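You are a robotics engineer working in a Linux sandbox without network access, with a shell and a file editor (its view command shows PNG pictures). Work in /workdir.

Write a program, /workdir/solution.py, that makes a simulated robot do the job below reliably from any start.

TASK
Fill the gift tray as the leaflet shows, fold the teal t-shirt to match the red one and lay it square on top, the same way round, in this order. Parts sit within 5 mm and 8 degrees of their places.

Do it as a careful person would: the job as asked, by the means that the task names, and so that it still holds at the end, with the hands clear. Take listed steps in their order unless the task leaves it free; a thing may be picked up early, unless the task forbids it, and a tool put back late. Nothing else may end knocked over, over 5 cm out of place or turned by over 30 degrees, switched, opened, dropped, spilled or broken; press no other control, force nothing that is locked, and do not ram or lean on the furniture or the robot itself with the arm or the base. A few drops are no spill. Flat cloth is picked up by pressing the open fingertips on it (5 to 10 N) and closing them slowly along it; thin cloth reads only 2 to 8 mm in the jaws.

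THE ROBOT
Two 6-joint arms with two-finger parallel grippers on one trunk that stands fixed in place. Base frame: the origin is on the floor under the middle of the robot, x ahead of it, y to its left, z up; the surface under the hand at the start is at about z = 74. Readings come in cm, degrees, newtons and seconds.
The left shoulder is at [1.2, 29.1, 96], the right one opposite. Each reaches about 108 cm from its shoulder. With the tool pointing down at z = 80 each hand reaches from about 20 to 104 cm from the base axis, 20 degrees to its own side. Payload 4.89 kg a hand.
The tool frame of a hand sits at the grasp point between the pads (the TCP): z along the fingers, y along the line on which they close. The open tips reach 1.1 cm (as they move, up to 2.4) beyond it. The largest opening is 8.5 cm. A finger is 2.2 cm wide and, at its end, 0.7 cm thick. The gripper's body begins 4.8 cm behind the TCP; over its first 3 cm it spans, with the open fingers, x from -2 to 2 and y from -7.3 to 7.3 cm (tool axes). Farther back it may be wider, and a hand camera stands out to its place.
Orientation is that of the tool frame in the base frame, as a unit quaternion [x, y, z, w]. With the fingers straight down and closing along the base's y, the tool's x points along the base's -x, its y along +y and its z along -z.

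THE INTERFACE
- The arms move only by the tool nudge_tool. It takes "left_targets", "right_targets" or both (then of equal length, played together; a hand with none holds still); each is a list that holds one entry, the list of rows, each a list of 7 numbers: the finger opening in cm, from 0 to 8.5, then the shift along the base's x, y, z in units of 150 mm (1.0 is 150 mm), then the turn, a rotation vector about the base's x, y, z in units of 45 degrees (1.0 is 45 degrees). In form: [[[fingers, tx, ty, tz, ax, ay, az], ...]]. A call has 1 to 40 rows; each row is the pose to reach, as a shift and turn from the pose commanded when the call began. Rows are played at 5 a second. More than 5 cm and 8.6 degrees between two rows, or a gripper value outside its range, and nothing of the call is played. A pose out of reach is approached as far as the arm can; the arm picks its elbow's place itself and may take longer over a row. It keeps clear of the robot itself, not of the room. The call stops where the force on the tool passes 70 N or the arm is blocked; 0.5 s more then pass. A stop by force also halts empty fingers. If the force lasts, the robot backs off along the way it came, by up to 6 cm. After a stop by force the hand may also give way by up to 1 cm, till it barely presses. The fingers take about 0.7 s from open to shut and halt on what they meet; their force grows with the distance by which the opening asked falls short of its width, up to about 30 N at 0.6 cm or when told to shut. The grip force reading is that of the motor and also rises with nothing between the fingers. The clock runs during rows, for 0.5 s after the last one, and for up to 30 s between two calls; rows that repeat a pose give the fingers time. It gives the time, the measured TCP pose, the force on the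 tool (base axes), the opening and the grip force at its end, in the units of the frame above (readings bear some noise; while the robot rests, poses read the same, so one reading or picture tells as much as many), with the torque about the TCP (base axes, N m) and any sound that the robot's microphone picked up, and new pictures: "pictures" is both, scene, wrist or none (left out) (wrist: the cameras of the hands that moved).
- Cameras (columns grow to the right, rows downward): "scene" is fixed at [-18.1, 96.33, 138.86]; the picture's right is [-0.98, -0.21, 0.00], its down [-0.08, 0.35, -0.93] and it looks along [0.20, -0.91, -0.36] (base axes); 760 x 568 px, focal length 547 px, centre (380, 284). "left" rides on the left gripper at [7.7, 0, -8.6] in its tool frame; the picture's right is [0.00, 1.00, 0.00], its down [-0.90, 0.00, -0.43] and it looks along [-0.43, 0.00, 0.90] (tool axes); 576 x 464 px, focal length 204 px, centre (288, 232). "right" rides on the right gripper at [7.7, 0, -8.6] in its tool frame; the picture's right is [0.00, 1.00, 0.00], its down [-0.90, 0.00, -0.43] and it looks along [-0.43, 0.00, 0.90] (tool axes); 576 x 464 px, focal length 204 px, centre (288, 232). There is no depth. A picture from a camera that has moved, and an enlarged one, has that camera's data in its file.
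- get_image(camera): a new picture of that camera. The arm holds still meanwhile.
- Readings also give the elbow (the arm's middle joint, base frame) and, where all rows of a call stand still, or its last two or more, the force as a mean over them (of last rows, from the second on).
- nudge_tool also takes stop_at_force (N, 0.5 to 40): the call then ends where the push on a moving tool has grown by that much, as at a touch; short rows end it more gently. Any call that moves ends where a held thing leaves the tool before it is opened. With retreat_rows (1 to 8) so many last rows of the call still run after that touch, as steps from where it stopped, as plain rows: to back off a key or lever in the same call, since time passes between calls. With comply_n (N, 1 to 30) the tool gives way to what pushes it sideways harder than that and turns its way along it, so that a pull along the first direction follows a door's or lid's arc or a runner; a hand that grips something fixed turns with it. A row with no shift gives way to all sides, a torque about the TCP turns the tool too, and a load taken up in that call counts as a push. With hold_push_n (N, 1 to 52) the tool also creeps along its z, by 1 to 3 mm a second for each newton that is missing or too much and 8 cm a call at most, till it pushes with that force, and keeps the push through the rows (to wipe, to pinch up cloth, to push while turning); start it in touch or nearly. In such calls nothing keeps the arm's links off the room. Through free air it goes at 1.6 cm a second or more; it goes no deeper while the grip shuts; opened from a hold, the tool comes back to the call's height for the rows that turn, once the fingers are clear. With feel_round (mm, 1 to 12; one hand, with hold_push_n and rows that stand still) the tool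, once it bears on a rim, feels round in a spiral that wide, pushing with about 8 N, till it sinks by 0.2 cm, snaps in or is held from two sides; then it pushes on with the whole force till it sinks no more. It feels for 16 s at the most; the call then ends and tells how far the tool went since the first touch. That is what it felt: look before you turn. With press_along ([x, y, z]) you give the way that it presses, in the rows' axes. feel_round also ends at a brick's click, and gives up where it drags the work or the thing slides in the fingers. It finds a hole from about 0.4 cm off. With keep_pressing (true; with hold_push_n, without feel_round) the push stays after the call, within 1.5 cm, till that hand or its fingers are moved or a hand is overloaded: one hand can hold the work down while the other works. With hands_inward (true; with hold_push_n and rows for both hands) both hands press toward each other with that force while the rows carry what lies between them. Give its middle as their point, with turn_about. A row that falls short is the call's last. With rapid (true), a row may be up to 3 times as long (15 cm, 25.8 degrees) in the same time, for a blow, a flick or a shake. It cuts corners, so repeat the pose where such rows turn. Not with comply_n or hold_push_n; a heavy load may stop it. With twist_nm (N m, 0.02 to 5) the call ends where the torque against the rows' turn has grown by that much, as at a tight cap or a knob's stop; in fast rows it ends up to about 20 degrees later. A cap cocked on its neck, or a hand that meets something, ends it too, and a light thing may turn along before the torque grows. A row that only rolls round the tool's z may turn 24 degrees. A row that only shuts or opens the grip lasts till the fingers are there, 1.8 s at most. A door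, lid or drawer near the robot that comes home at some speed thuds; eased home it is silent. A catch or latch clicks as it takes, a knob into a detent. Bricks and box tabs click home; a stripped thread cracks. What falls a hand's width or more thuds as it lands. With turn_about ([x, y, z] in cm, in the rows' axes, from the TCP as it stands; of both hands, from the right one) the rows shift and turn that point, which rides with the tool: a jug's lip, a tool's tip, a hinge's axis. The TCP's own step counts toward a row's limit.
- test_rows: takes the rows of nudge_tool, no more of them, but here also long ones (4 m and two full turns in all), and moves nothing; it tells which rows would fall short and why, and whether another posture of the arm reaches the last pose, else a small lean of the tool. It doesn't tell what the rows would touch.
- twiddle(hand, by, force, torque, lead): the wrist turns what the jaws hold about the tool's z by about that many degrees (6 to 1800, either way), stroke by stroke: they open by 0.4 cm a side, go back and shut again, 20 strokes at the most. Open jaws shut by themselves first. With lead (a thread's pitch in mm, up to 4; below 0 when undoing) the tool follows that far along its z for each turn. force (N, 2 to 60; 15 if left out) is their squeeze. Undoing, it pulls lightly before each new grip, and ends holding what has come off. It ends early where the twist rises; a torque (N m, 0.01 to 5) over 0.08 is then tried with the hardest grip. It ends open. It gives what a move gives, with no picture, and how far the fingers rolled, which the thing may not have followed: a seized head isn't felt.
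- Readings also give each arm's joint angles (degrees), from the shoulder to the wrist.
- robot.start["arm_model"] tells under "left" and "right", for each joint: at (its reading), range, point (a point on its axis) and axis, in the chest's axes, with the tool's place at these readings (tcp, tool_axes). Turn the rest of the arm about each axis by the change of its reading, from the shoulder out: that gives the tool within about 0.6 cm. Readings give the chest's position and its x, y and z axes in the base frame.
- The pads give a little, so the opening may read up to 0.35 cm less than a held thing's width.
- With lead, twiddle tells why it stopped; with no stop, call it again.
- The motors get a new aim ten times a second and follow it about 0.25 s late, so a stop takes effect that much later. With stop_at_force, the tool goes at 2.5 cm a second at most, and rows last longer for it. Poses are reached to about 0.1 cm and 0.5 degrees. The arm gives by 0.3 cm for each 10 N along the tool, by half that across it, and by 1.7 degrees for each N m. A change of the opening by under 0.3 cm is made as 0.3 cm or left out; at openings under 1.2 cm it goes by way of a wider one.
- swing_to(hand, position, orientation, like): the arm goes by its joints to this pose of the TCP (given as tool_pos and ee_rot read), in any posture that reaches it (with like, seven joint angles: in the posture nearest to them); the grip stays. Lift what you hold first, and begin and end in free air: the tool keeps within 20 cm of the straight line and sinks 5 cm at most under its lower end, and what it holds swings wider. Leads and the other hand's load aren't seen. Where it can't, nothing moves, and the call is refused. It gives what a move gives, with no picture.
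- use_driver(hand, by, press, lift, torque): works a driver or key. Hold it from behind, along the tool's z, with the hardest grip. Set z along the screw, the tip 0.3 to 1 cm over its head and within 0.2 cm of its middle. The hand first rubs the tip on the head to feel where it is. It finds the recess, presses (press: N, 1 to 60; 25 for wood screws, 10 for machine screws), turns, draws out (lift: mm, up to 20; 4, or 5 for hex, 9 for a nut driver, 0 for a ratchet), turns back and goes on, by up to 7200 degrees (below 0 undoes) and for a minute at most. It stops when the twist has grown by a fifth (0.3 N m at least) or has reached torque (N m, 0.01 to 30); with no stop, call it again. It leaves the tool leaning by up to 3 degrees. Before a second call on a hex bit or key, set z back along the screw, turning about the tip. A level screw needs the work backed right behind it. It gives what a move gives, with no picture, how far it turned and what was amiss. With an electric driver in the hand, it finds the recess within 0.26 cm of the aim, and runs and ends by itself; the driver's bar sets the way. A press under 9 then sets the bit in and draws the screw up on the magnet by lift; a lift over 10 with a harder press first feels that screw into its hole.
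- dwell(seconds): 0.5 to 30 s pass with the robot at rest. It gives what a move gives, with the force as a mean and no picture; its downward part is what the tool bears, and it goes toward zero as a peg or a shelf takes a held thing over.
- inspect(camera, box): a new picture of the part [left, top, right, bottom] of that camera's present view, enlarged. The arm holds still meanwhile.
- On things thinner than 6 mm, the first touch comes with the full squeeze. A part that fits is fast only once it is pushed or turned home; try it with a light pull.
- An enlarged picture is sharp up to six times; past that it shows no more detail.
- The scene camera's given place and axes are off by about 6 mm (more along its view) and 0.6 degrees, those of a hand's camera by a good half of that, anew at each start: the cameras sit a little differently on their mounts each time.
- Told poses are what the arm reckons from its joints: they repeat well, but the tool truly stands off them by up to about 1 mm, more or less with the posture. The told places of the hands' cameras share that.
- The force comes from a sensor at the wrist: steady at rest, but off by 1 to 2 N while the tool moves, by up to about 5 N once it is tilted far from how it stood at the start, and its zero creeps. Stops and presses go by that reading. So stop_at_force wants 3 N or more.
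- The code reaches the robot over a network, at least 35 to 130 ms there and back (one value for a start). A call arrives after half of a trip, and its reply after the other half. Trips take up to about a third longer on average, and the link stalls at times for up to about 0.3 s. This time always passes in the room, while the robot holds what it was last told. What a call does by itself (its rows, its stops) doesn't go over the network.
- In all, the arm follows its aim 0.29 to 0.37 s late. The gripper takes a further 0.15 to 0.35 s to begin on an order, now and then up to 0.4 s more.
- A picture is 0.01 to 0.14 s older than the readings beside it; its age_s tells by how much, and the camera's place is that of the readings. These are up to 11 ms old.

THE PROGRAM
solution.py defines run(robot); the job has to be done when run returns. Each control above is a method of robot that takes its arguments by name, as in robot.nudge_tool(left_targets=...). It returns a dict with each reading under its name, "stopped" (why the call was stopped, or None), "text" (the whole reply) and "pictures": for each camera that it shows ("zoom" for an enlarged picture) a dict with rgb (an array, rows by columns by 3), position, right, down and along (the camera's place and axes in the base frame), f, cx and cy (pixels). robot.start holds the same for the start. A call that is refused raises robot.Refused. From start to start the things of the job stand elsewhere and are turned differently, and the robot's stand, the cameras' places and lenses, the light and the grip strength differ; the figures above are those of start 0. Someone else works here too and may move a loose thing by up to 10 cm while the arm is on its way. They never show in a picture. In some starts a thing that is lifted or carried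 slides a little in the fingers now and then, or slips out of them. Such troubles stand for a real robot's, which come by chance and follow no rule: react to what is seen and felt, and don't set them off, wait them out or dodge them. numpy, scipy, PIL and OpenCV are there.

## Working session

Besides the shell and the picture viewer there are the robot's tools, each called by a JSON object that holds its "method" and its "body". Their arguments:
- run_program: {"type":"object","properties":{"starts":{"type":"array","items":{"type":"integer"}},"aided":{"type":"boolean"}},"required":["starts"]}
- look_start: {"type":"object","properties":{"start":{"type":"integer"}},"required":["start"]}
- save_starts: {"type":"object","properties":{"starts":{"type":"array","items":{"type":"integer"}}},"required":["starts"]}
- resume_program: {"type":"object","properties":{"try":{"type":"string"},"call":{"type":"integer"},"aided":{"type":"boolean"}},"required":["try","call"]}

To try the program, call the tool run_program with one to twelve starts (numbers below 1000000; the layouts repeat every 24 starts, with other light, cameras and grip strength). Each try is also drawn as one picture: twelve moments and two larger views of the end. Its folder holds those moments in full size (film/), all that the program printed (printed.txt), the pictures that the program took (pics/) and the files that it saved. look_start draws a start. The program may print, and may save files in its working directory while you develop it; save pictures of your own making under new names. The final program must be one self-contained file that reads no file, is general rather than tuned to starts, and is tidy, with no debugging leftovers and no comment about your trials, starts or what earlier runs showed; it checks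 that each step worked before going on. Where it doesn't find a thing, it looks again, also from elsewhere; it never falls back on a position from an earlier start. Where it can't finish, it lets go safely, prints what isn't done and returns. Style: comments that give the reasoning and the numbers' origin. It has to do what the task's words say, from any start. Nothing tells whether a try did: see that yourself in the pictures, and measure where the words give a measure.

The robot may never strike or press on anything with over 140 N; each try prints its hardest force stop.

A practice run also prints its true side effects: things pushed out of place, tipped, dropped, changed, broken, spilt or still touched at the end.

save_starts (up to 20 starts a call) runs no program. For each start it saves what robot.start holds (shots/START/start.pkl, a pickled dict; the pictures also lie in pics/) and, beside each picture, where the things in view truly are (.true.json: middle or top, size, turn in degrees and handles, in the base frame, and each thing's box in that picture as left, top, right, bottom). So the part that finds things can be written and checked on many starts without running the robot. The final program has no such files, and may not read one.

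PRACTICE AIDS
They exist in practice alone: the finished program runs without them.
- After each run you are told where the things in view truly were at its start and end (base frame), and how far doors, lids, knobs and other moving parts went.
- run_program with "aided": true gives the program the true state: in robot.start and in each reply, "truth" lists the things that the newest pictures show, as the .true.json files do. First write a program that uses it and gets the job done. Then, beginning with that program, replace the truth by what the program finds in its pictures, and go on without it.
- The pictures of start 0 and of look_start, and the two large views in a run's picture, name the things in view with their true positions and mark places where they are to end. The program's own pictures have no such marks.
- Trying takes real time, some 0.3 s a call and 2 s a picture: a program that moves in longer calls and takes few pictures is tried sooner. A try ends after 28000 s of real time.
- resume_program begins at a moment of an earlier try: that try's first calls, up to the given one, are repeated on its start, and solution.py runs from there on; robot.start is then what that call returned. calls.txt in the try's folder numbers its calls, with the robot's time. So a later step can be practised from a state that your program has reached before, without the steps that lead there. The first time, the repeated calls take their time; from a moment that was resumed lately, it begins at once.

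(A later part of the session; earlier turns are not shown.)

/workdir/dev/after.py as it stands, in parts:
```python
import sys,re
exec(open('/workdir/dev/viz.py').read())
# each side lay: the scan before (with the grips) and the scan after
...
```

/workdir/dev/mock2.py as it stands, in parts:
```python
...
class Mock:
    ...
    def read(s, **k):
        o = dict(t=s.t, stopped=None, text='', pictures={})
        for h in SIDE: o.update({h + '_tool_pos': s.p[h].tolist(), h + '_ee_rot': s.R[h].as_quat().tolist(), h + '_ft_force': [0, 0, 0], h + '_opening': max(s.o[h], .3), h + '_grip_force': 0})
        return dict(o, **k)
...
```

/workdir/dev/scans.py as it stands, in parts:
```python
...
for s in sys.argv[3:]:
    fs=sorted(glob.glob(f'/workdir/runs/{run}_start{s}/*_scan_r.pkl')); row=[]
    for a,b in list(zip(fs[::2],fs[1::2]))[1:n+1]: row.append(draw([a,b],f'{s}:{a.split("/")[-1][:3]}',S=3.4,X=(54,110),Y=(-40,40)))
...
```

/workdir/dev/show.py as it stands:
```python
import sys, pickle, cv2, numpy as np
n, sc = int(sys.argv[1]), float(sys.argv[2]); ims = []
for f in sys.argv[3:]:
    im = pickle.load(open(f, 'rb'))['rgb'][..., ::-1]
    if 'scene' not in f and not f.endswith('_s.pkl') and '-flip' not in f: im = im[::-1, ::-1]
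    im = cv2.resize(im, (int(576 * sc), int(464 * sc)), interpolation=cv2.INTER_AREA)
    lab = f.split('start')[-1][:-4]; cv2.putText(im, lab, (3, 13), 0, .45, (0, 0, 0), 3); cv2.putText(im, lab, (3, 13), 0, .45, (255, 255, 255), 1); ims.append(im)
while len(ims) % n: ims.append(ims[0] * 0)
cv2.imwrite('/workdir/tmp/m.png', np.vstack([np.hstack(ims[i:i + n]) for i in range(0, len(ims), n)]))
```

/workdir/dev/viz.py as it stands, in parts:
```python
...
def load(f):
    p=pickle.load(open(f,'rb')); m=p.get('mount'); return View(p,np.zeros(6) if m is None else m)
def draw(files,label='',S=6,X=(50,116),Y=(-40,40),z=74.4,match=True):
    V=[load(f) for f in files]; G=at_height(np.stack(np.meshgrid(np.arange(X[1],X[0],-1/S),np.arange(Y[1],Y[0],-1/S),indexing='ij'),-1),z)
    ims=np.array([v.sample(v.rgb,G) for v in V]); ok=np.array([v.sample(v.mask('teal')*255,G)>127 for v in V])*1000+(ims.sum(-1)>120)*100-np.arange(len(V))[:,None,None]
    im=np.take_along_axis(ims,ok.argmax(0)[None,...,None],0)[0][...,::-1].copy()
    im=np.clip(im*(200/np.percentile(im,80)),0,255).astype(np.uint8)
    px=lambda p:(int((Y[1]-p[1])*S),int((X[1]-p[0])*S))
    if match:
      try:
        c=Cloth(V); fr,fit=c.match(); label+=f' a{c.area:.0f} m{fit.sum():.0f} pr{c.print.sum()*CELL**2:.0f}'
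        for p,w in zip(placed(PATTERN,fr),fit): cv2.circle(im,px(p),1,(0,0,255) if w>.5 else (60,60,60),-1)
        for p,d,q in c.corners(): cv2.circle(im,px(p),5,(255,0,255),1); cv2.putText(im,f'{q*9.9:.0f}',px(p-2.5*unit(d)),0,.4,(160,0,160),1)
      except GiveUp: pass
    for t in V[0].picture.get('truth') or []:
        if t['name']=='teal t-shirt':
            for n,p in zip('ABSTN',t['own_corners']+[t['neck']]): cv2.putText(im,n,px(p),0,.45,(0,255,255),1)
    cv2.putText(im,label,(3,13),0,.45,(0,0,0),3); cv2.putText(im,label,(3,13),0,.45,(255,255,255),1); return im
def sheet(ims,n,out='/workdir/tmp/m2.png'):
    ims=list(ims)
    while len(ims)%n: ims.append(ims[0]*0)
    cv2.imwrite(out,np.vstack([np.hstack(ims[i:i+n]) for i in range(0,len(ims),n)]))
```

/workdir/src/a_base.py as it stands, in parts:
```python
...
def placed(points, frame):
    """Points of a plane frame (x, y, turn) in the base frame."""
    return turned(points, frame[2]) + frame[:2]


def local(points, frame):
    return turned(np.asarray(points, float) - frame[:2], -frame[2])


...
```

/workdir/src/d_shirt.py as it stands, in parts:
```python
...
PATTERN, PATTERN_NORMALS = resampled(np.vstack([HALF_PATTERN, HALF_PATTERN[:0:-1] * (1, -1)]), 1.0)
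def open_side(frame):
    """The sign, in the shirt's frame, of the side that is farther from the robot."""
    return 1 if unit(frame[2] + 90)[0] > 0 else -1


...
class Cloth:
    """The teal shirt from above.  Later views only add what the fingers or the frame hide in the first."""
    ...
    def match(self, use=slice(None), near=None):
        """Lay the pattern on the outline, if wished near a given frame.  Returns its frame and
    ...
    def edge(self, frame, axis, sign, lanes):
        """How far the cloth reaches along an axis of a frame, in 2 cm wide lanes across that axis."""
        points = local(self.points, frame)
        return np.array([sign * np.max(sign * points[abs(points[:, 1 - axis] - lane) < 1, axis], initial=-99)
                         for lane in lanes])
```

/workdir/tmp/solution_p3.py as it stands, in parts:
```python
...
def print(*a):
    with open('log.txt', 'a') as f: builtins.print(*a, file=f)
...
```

View /workdir/tmp/m2.png

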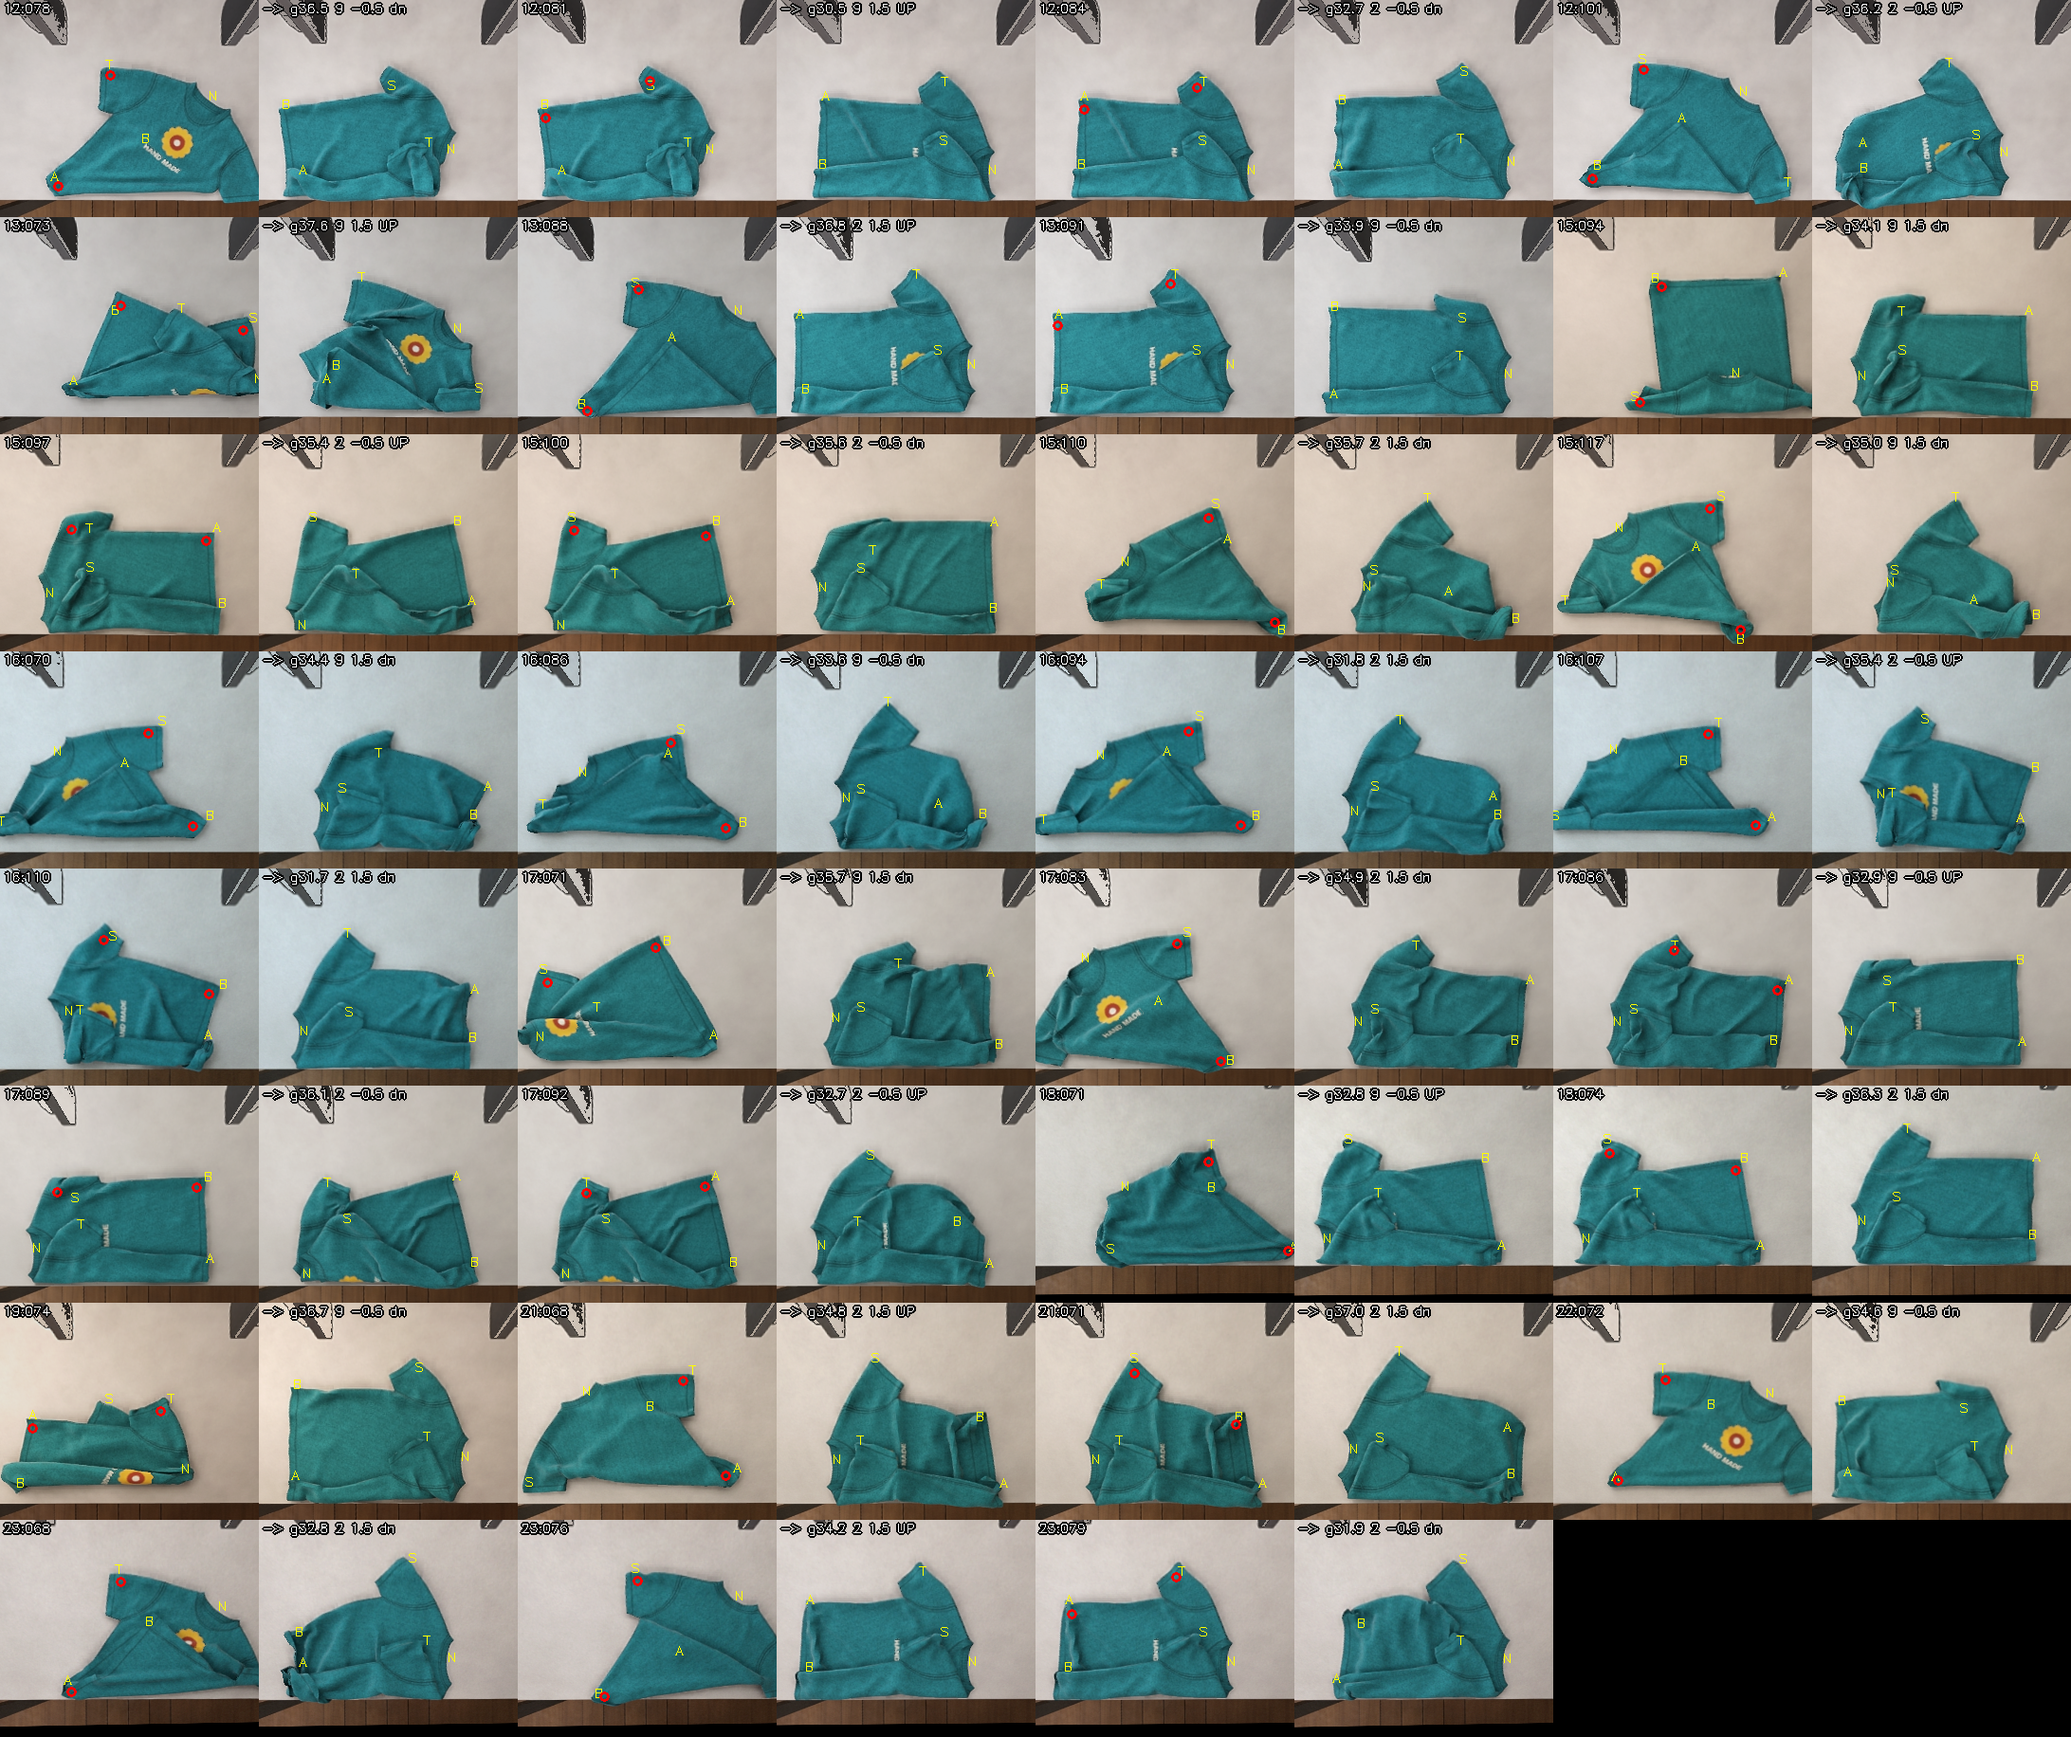

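```bash
cd /workdir && ls runs/018_start12 | grep lay_ | head -20; python3 dev/show.py 4 0.7 $(ls runs/018_start12/*lay_by_side*.pkl | head -4) $(ls runs/018_start23/*lay_by_side*.pkl | head -3) $(ls runs/018_start19/*lay_by_side*.pkl | head -1)
```

```text
066_lay_plainly_l.pkl
067_lay_plainly_r.pkl
071_lay_plainly_l.pkl
072_lay_plainly_r.pkl
076_lay_plainly_l.pkl
077_lay_plainly_r.pkl
080_lay_by_side_r.pkl
083_lay_by_side_r.pkl
086_lay_by_side_r.pkl
099_lay_plainly_l.pkl
100_lay_plainly_r.pkl
103_lay_by_side_r.pkl
107_lay_plainly_l.pkl
108_lay_plainly_r.pkl
```

View /workdir/tmp/m.png

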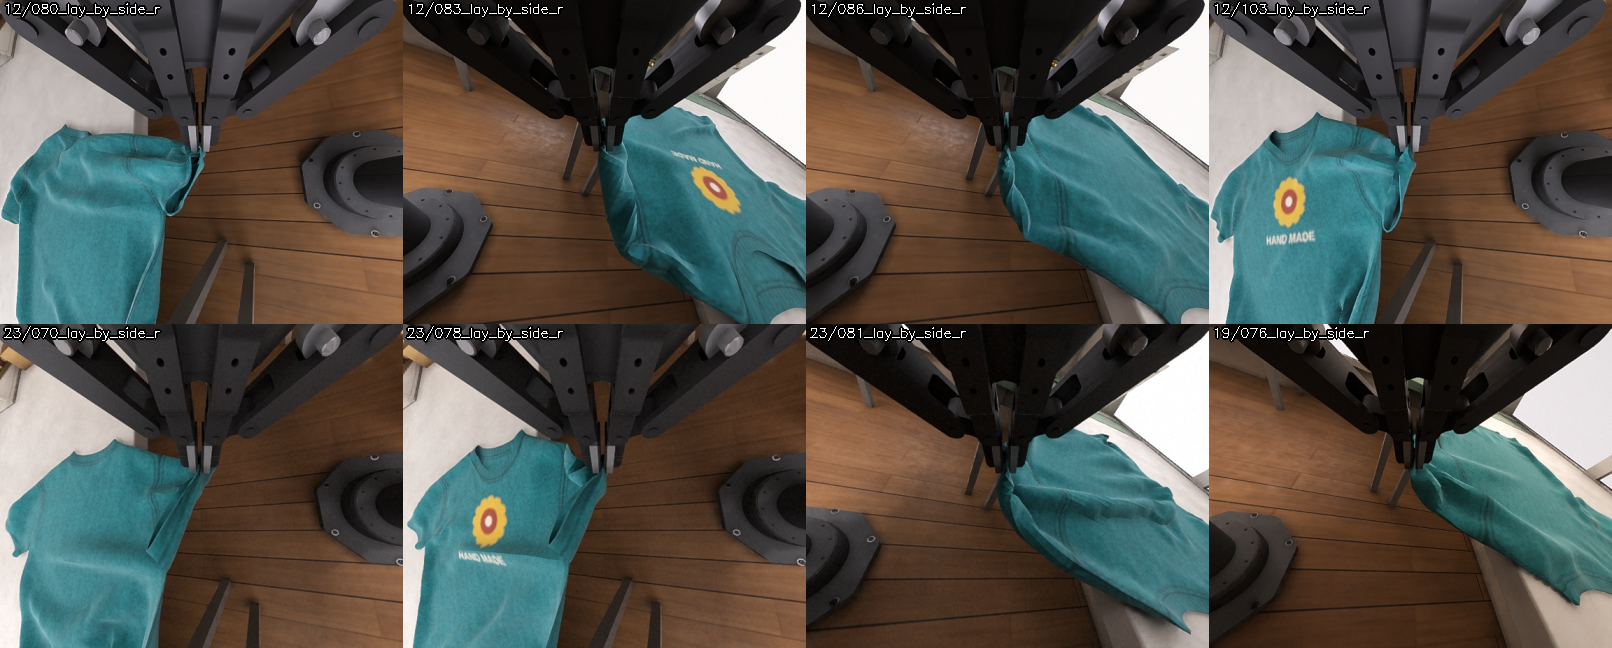

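```bash
cd /workdir && cat > dev/cal.py <<'E'
import sys,re
exec(open('/workdir/dev/viz.py').read())
run=sys.argv[1]; ims=[]
for item in sys.argv[2:]:
    s,n=item.split(':'); fs=sorted(glob.glob(f'/workdir/runs/{run}_start{s}/*_scan_r.pkl')); k=[i for i,f in enumerate(fs) if f.split('/')[-1].startswith(n)][0]
    fs=fs[k:k+2]; V=[load(f) for f in fs]; c=Cloth(V); t=[t for t in V[0].picture['truth'] if t['name']=='teal t-shirt'][0]
    neck=1 if t['neck'][1]>0 else -1; laid=np.array([c.points[:,0].min()+9.3,3+neck*21.6,-90*neck])
    fr,fit=c.match(open_side(laid)*PATTERN[:,1]>-5,laid); side=open_side(fr); lanes=np.arange(6,42,2.5); reach=-side*c.edge(fr,1,-side,lanes); line=np.polyfit(lanes,reach,1)
    print(item,'frame',fr,'neck',local(t['neck'][:2],fr)*(1,side),'hem',sorted([(local(p[:2],fr)*(1,side)).round(1).tolist() for p in t['own_corners'][:2]],key=lambda p:p[1]),'fold',np.polyval(line,(3,43)),'nearx',placed([(x,-side*np.polyval(line,x)) for x in (3,43)],fr)[:,0])
    S=8; X=(56,104); Y=(-26,30); im=draw(fs,item,S=S,X=X,Y=Y,match=False)
    for p,w in zip(placed(PATTERN,fr),fit): cv2.circle(im,(int((Y[1]-p[1])*S),int((X[1]-p[0])*S)),1,(0,0,255) if w>.5 else (60,60,60),-1)
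    ims.append(im)
sheet(ims,4)
E
python3 dev/cal.py 018 12:084 12:087 13:091 13:094 15:103 17:089 18:077 19:077 21:074 22:075 23:079 17:086
```

```text
12:084 frame [ 64.7 -20.2  84.5] neck [1.7 1.6] hem [[42.4, -1.1], [43.0, 15.4]] fold [4.8 7.6] nearx [60.2 61.3]
12:087 frame [ 67.3 -20.5  87.2] neck [1.7 1. ] hem [[42.7, -1.8], [42.9, 13.7]] fold [6.7 8.5] nearx [60.8 60.9]
13:091 frame [ 70.1 -15.6  91.6] neck [1.9 1.7] hem [[41.9, -3.0], [42.5, 15.0]] fold [8.4 7.9] nearx [61.6 61. ]
13:094 frame [ 68.6 -19.6  87.4] neck [1.4 0.7] hem [[42.9, -5.9], [43.8, 15.0]] fold [7.8 9.6] nearx [60.9 61. ]
15:103 frame [ 69.9  23.6 -87.7] neck [1.5 0.5] hem [[42.2, -6.2], [43.4, 14.4]] fold [ 8.9 11.5] nearx [61.1 60.1]
17:089 frame [ 67.   25.5 -85.4] neck [1.3 1. ] hem [[42.8, -4.8], [43.6, 14.6]] fold [6.3 9.5] nearx [61. 61.]
18:077 frame [ 73.6  22.5 -88.4] neck [1.3 1.1] hem [[42.2, -3.6], [43.9, 15.2]] fold [8.1 9.3] nearx [65.6 65.5]
19:077 frame [ 69.4 -18.   86.6] neck [1.7 0.7] hem [[41.8, -6.3], [42.9, 15.6]] fold [ 8.4 11.6] nearx [61.2 60.4]
21:074 frame [ 71.5  20.9 -94.2] neck [1.9 0.7] hem [[40.0, -2.5], [38.5, 8.6]] fold [10.   8.3] nearx [61.3 60. ]
22:075 frame [ 68.1 -16.8  87.6] neck [2.9 3.5] hem [[41.0, -3.2], [43.4, 13.6]] fold [7.4 9. ] nearx [60.9 60.9]
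23:079 frame [ 72.4 -15.5  90.4] neck [1.8 0.7] hem [[40.8, -0.4], [40.2, 15.8]] fold [6.1 6.9] nearx [66.2 65.2]
17:086 frame [ 68.7  19.4 -93.9] neck [1.3 1.9] hem [[39.3, -0.1], [42.0, 14.7]] fold [7.7 5.3] nearx [60.8 60.5]
```

View /workdir/tmp/m2.png

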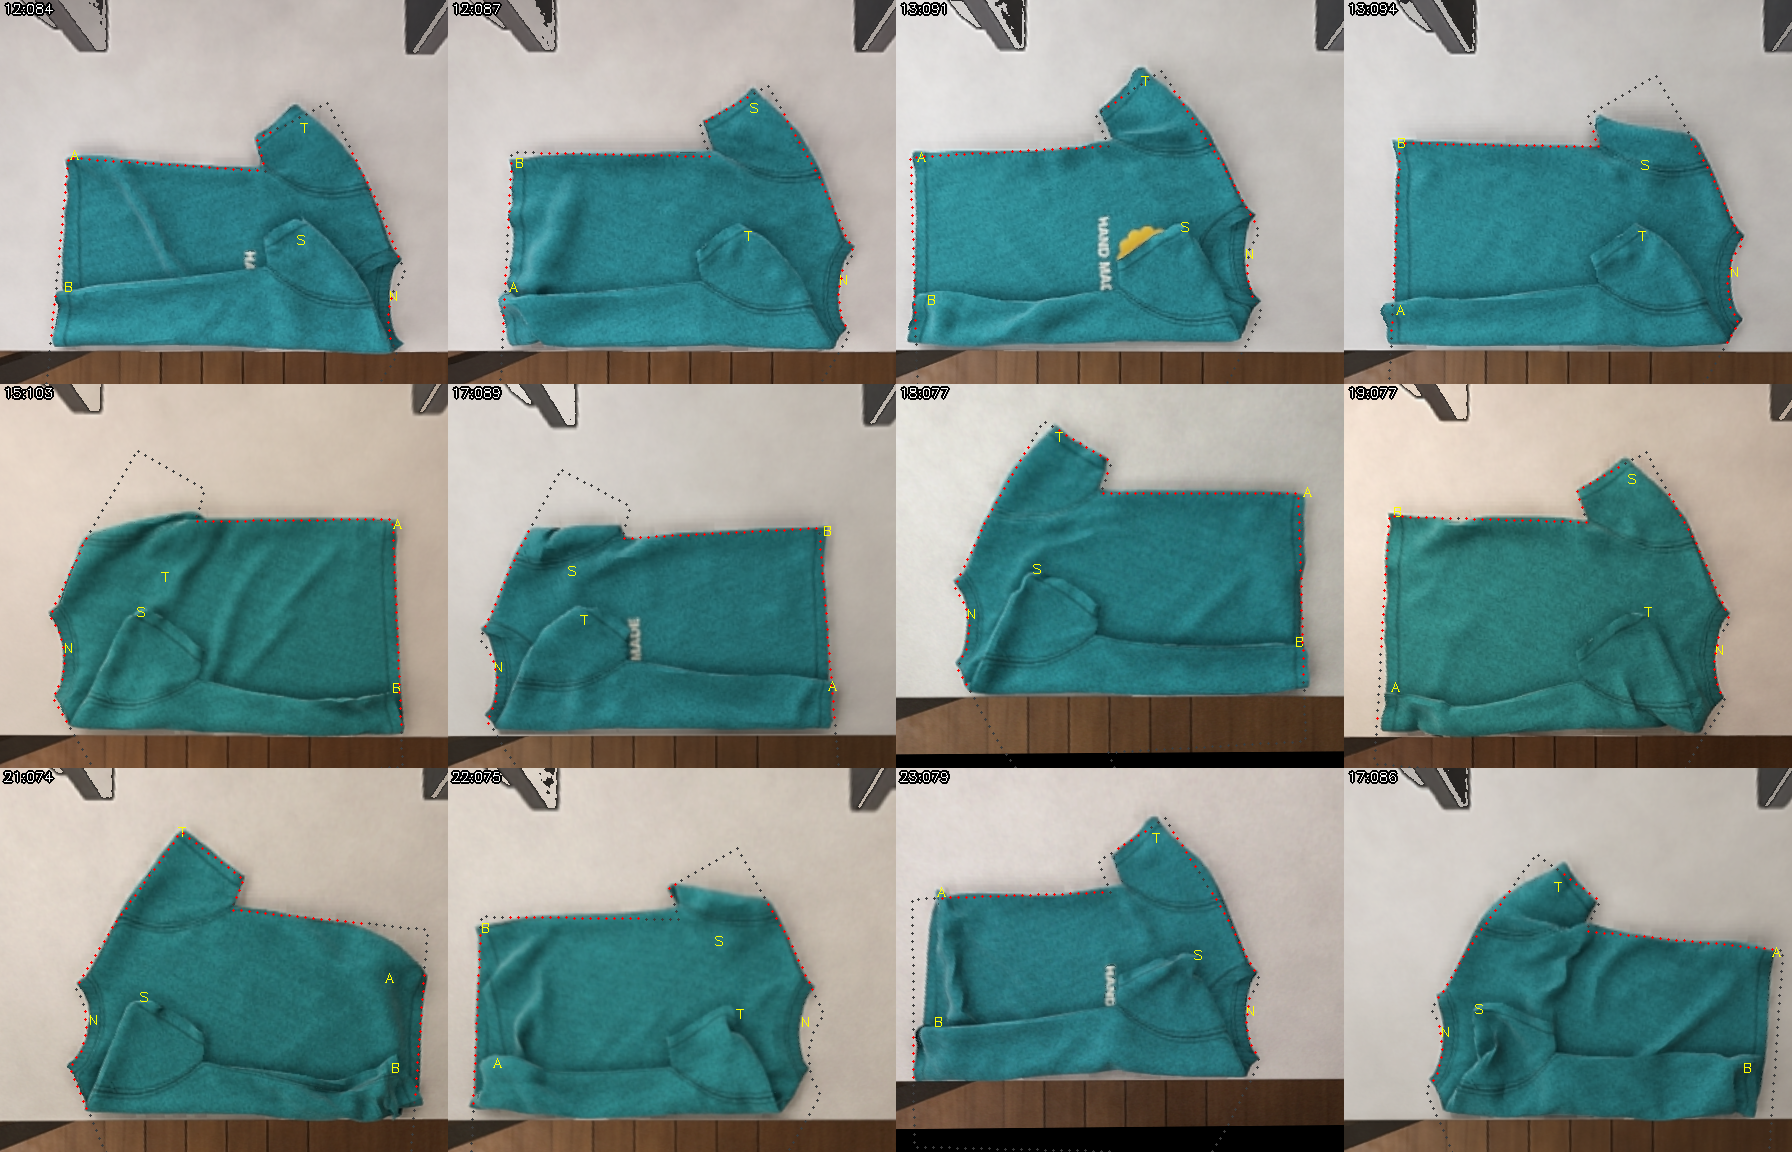

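```bash
cd /workdir && for s in 17 18 22 13; do echo == $s; grep -B3 -A2 "^a move was cut" runs/018_start$s/log.txt | cut -c1-330; done; echo; grep -B3 "^the cloth slipped" runs/018_start1[46]/log.txt | cut -c1-300; grep -h "sound\|reach:" runs/018_start*/log.txt | grep -v "test every" | cut -c1-60,150-330 | head -20
```

```text
== 17
#134 test every row is in reach
#135 t175.5 r574 pinch<lowest_corner<shake_out<g | l [75.2, -21.7, 76.7] F[-2.6, 0.1, 10.3] o4.59 g2.1 
#136 t177.0 r604 pinch<lowest_corner<shake_out | l [75.0, -22.0, 76.9] F[-0.1, -1.0, 11.4] o3.03 g1.9  left hand out of reach, approached as far as the arm can: row 1 (row 1: the arm would meet the other arm; short by 0.5 cm and 0.0 degrees)
a move was cut short
#137 t178.4 r631 let_go<lay_out<fold<run | l [75.1, -21.9, 76.7] F[-0.6, 0.0, 7.0] o4.59 g1.0  left hand out of reach, approached as far as the arm can: row 1 (row 1: the arm would meet the other arm; short by 0.4 cm and 0.0 degrees)
#138 t182.3 r686 withdraw<let_go<lay_out<fold | l [65.9, 36.1, 105.7] F[0.2, -0.9, 0.1] o8.52 g0.0 
== 18
#134 test every row is in reach
#135 t179.6 r486 pinch<lowest_corner<shake_out<g | l [76.0, -22.6, 76.8] F[1.6, -0.4, 8.5] o4.61 g1.1 
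#136 t181.8 r521 pinch<lowest_corner<shake_out | l [76.2, -24.2, 77.0] F[-0.1, -1.2, 8.3] o0.41 g28.8  left hand out of reach, approached as far as the arm can: row 3 (row 3: the arm would meet the other arm; short by 0.6 cm and 0.0 degrees)
a move was cut short
#137 t183.3 r539 let_go<lay_out<fold<run | l [76.2, -24.2, 76.8] F[1.5, -0.9, 3.9] o4.56 g0.0  left hand out of reach, approached as far as the arm can: row 1 (row 1: the arm would meet the other arm; short by 0.5 cm and 0.0 degrees)
#138 t187.2 r591 withdraw<let_go<lay_out<fold | l [65.9, 36.1, 105.7] F[-1.1, 0.0, -0.6] o8.52 g0.0 
== 22
#136 test every row is in reach
#137 t184.1 r636 pinch<lowest_corner<shake_out<g | l [73.1, -19.7, 76.6] F[0.3, 0.5, 7.1] o4.57 g1.4 
#138 t185.6 r699 pinch<lowest_corner<shake_out | l [73.2, -20.1, 76.8] F[-1.0, 0.1, 8.0] o2.99 g1.0  left hand out of reach, approached as far as the arm can: row 1 (row 1: the arm would meet the other arm; short by 0.4 cm and 0.0 degrees)
a move was cut short
#139 t186.8 r741 let_go<lay_out<fold<run | l [73.2, -20.0, 76.8] F[-0.9, 1.0, 0.8] o4.54 g0.0 
#140 t190.7 r811 withdraw<let_go<lay_out<fold | l [65.9, 36.2, 105.5] F[-0.2, 0.1, 0.2] o8.53 g0.1 
== 13
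SIDE 50 [('right', array([87.62, -0.14]), -46, array([ 17.25, -18.09])), ('left', array([66.37, 13.95]), -46, array([ 0., -0.]))]
#217 t363.9 r1989 pinch<lay_by_side<g<lay_out | l [67.7, 15.1, 76.4] F[-2.4, 0.3, 12.7] o4.61 g2.3 | r [88.6, 2.1, 76.6] F[0.5, 0.8, 3.8] o4.56 g0.6 
#218 t366.3 r2011 pinch<lay_by_side<g | l [66.5, 13.9, 76.8] F[0.6, 0.2, 3.4] o0.32 g41.5 | r [86.9, 0.6, 76.8] F[0.5, 0.9, 1.5] o0.24 g41.8 stopped in row 5 (right hand): the held thing left the tool; the commanded pose is now the
a move was cut short
#219 t368.3 r2029 let_go<lay_out<fold<run | l [66.5, 14.0, 77.2] F[0.5, -0.2, 0.5] o4.48 g0.1 
#220 t370.9 r2054 withdraw<let_go<lay_out<fold | l [66.0, 36.1, 105.9] F[0.2, -1.0, 0.4] o8.48 g0.1 

runs/018_start14/log.txt-#206 t332.1 r1760 pinch<lowest_corner<shake_out | r [75.2, -4.2, 76.8] F[0.3, 0.8, 7.7] o0.44 g23.1 
runs/018_start14/log.txt-#207 t335.1 r1798 stretch<shake_out<g | l [83.2, 20.1, 115.8] F[1.2, -0.5, -3.3] o0.13 g22.7 | r [83.2, -20.2, 115.8] F[-0.9, 2.1, -0.1] o0.44 g23.2 
runs/018_start14/log.txt-#208 t338.2 r1842 stretch<shake_out<g | l [83.1, 25.2, 115.8] F[1.7, 0.6, -2.8] o0.0 g17.9 | r [83.2, -25.2, 115.7] F[-0.5, 1.3, -0.5] o0.44 g22.6 stopped in row 7 (left hand): the force on the tool changed by as much as was asked; the c
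runs/018_start14/log.txt:the cloth slipped out
--
runs/018_start16/log.txt-HEAP 4 [ 91.84 -15.  ]
runs/018_start16/log.txt-#128 t159.7 r224 pinch<shake_out<g<lay_out | r [93.6, -15.0, 80.1] F[-0.2, 0.5, 1.0] o4.47 g0.5 
runs/018_start16/log.txt-#129 t162.0 r243 pinch<shake_out<g | r [93.6, -15.0, 80.4] F[0.4, 0.2, -0.2] o0.0 g31.3 
runs/018_start16/log.txt:the cloth slipped out
```

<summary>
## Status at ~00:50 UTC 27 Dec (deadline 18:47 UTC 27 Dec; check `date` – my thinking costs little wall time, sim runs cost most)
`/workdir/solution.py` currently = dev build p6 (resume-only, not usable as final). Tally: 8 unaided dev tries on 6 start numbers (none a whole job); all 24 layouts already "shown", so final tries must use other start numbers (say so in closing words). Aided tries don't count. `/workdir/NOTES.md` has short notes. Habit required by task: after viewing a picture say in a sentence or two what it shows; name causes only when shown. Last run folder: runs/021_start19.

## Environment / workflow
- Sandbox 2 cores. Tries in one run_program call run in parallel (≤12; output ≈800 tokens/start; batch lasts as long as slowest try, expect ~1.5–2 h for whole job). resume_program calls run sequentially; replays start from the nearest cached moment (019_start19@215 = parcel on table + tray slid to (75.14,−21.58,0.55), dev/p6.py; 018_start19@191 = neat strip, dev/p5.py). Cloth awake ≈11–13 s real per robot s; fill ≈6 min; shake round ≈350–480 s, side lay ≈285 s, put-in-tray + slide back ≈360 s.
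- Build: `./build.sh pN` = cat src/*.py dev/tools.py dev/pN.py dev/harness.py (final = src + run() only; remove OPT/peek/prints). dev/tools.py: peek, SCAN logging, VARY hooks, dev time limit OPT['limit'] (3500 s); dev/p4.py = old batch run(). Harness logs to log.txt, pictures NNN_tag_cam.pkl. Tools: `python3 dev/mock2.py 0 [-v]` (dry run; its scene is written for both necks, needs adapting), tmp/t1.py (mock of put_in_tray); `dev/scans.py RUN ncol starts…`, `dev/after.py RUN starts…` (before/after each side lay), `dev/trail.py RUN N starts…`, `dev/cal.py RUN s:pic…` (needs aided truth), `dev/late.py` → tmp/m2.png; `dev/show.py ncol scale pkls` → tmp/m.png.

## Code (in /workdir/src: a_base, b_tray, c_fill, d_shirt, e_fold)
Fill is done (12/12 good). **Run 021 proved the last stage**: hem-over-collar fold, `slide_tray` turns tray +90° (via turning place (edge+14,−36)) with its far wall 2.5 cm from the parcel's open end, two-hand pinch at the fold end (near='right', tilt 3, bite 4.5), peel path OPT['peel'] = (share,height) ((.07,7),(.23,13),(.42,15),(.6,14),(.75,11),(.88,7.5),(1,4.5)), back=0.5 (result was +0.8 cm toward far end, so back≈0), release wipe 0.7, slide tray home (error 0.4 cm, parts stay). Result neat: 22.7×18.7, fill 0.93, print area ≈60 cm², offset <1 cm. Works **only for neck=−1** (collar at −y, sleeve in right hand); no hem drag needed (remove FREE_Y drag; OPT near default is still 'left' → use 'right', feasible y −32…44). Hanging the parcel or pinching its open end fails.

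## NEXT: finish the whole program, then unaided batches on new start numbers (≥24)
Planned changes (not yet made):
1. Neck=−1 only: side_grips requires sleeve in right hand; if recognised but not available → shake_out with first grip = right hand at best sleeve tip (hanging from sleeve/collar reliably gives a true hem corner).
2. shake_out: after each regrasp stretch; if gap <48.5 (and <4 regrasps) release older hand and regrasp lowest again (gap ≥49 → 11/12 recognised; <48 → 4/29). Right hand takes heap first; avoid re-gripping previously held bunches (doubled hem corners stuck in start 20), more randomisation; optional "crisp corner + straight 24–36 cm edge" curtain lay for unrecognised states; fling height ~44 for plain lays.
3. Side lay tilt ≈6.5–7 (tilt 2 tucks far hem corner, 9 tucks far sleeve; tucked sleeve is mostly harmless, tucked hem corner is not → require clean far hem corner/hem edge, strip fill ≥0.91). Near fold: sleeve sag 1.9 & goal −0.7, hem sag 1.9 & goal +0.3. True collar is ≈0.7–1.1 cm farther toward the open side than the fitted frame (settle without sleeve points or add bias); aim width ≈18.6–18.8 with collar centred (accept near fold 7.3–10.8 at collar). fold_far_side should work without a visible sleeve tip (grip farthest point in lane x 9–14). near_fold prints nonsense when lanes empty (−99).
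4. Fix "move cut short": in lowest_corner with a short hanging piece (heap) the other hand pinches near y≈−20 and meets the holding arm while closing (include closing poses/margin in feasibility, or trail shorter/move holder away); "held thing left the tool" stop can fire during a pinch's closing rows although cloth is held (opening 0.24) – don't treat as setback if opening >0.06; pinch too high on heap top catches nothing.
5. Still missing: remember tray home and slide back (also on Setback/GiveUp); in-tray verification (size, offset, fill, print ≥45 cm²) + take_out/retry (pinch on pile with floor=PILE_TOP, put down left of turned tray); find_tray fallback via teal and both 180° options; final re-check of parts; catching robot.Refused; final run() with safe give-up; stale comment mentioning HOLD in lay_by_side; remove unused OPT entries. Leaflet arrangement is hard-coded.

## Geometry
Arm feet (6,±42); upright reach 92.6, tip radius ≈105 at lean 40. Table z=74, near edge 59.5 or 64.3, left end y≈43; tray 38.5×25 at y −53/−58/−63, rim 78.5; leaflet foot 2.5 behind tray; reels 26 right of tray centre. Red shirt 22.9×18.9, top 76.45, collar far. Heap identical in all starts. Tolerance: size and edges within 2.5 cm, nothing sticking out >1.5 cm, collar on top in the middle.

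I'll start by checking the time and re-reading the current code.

```bash
cd /workdir; ls; wc -l src/*.py dev/*.py; cat build.sh
```

```text
build.sh
dev
pics
runs
shots
solution.py
src
start0
tmp
   284 src/a_base.py
   218 src/b_tray.py
   241 src/c_fill.py
   164 src/d_shirt.py
   435 src/e_fold.py
    20 dev/after.py
    13 dev/cal.py
    72 dev/common.py
    19 dev/e1.py
    17 dev/e2.py
    17 dev/e3.py
    21 dev/e4.py
    17 dev/e5.py
    57 dev/e6.py
    52 dev/e7.py
    40 dev/harness.py
    30 dev/kin.py
    13 dev/late.py
    82 dev/lib0.py
    39 dev/mock.py
    79 dev/mock2.py
    10 dev/mont.py
     4 dev/p1.py
    20 dev/p2.py
     4 dev/p3.py
    20 dev/p4.py
    11 dev/p5.py
    20 dev/p6.py
     8 dev/scans.py
     9 dev/show.py
    29 dev/strap.py
     5 dev/tail.py
    26 dev/tools.py
    19 dev/trail.py
    25 dev/viz.py
  2140 total
#!/bin/sh
cd /workdir; cat src/*.py dev/tools.py dev/$1.py dev/harness.py > solution.py; python3 -c "exec(open('solution.py').read())" && echo built
```

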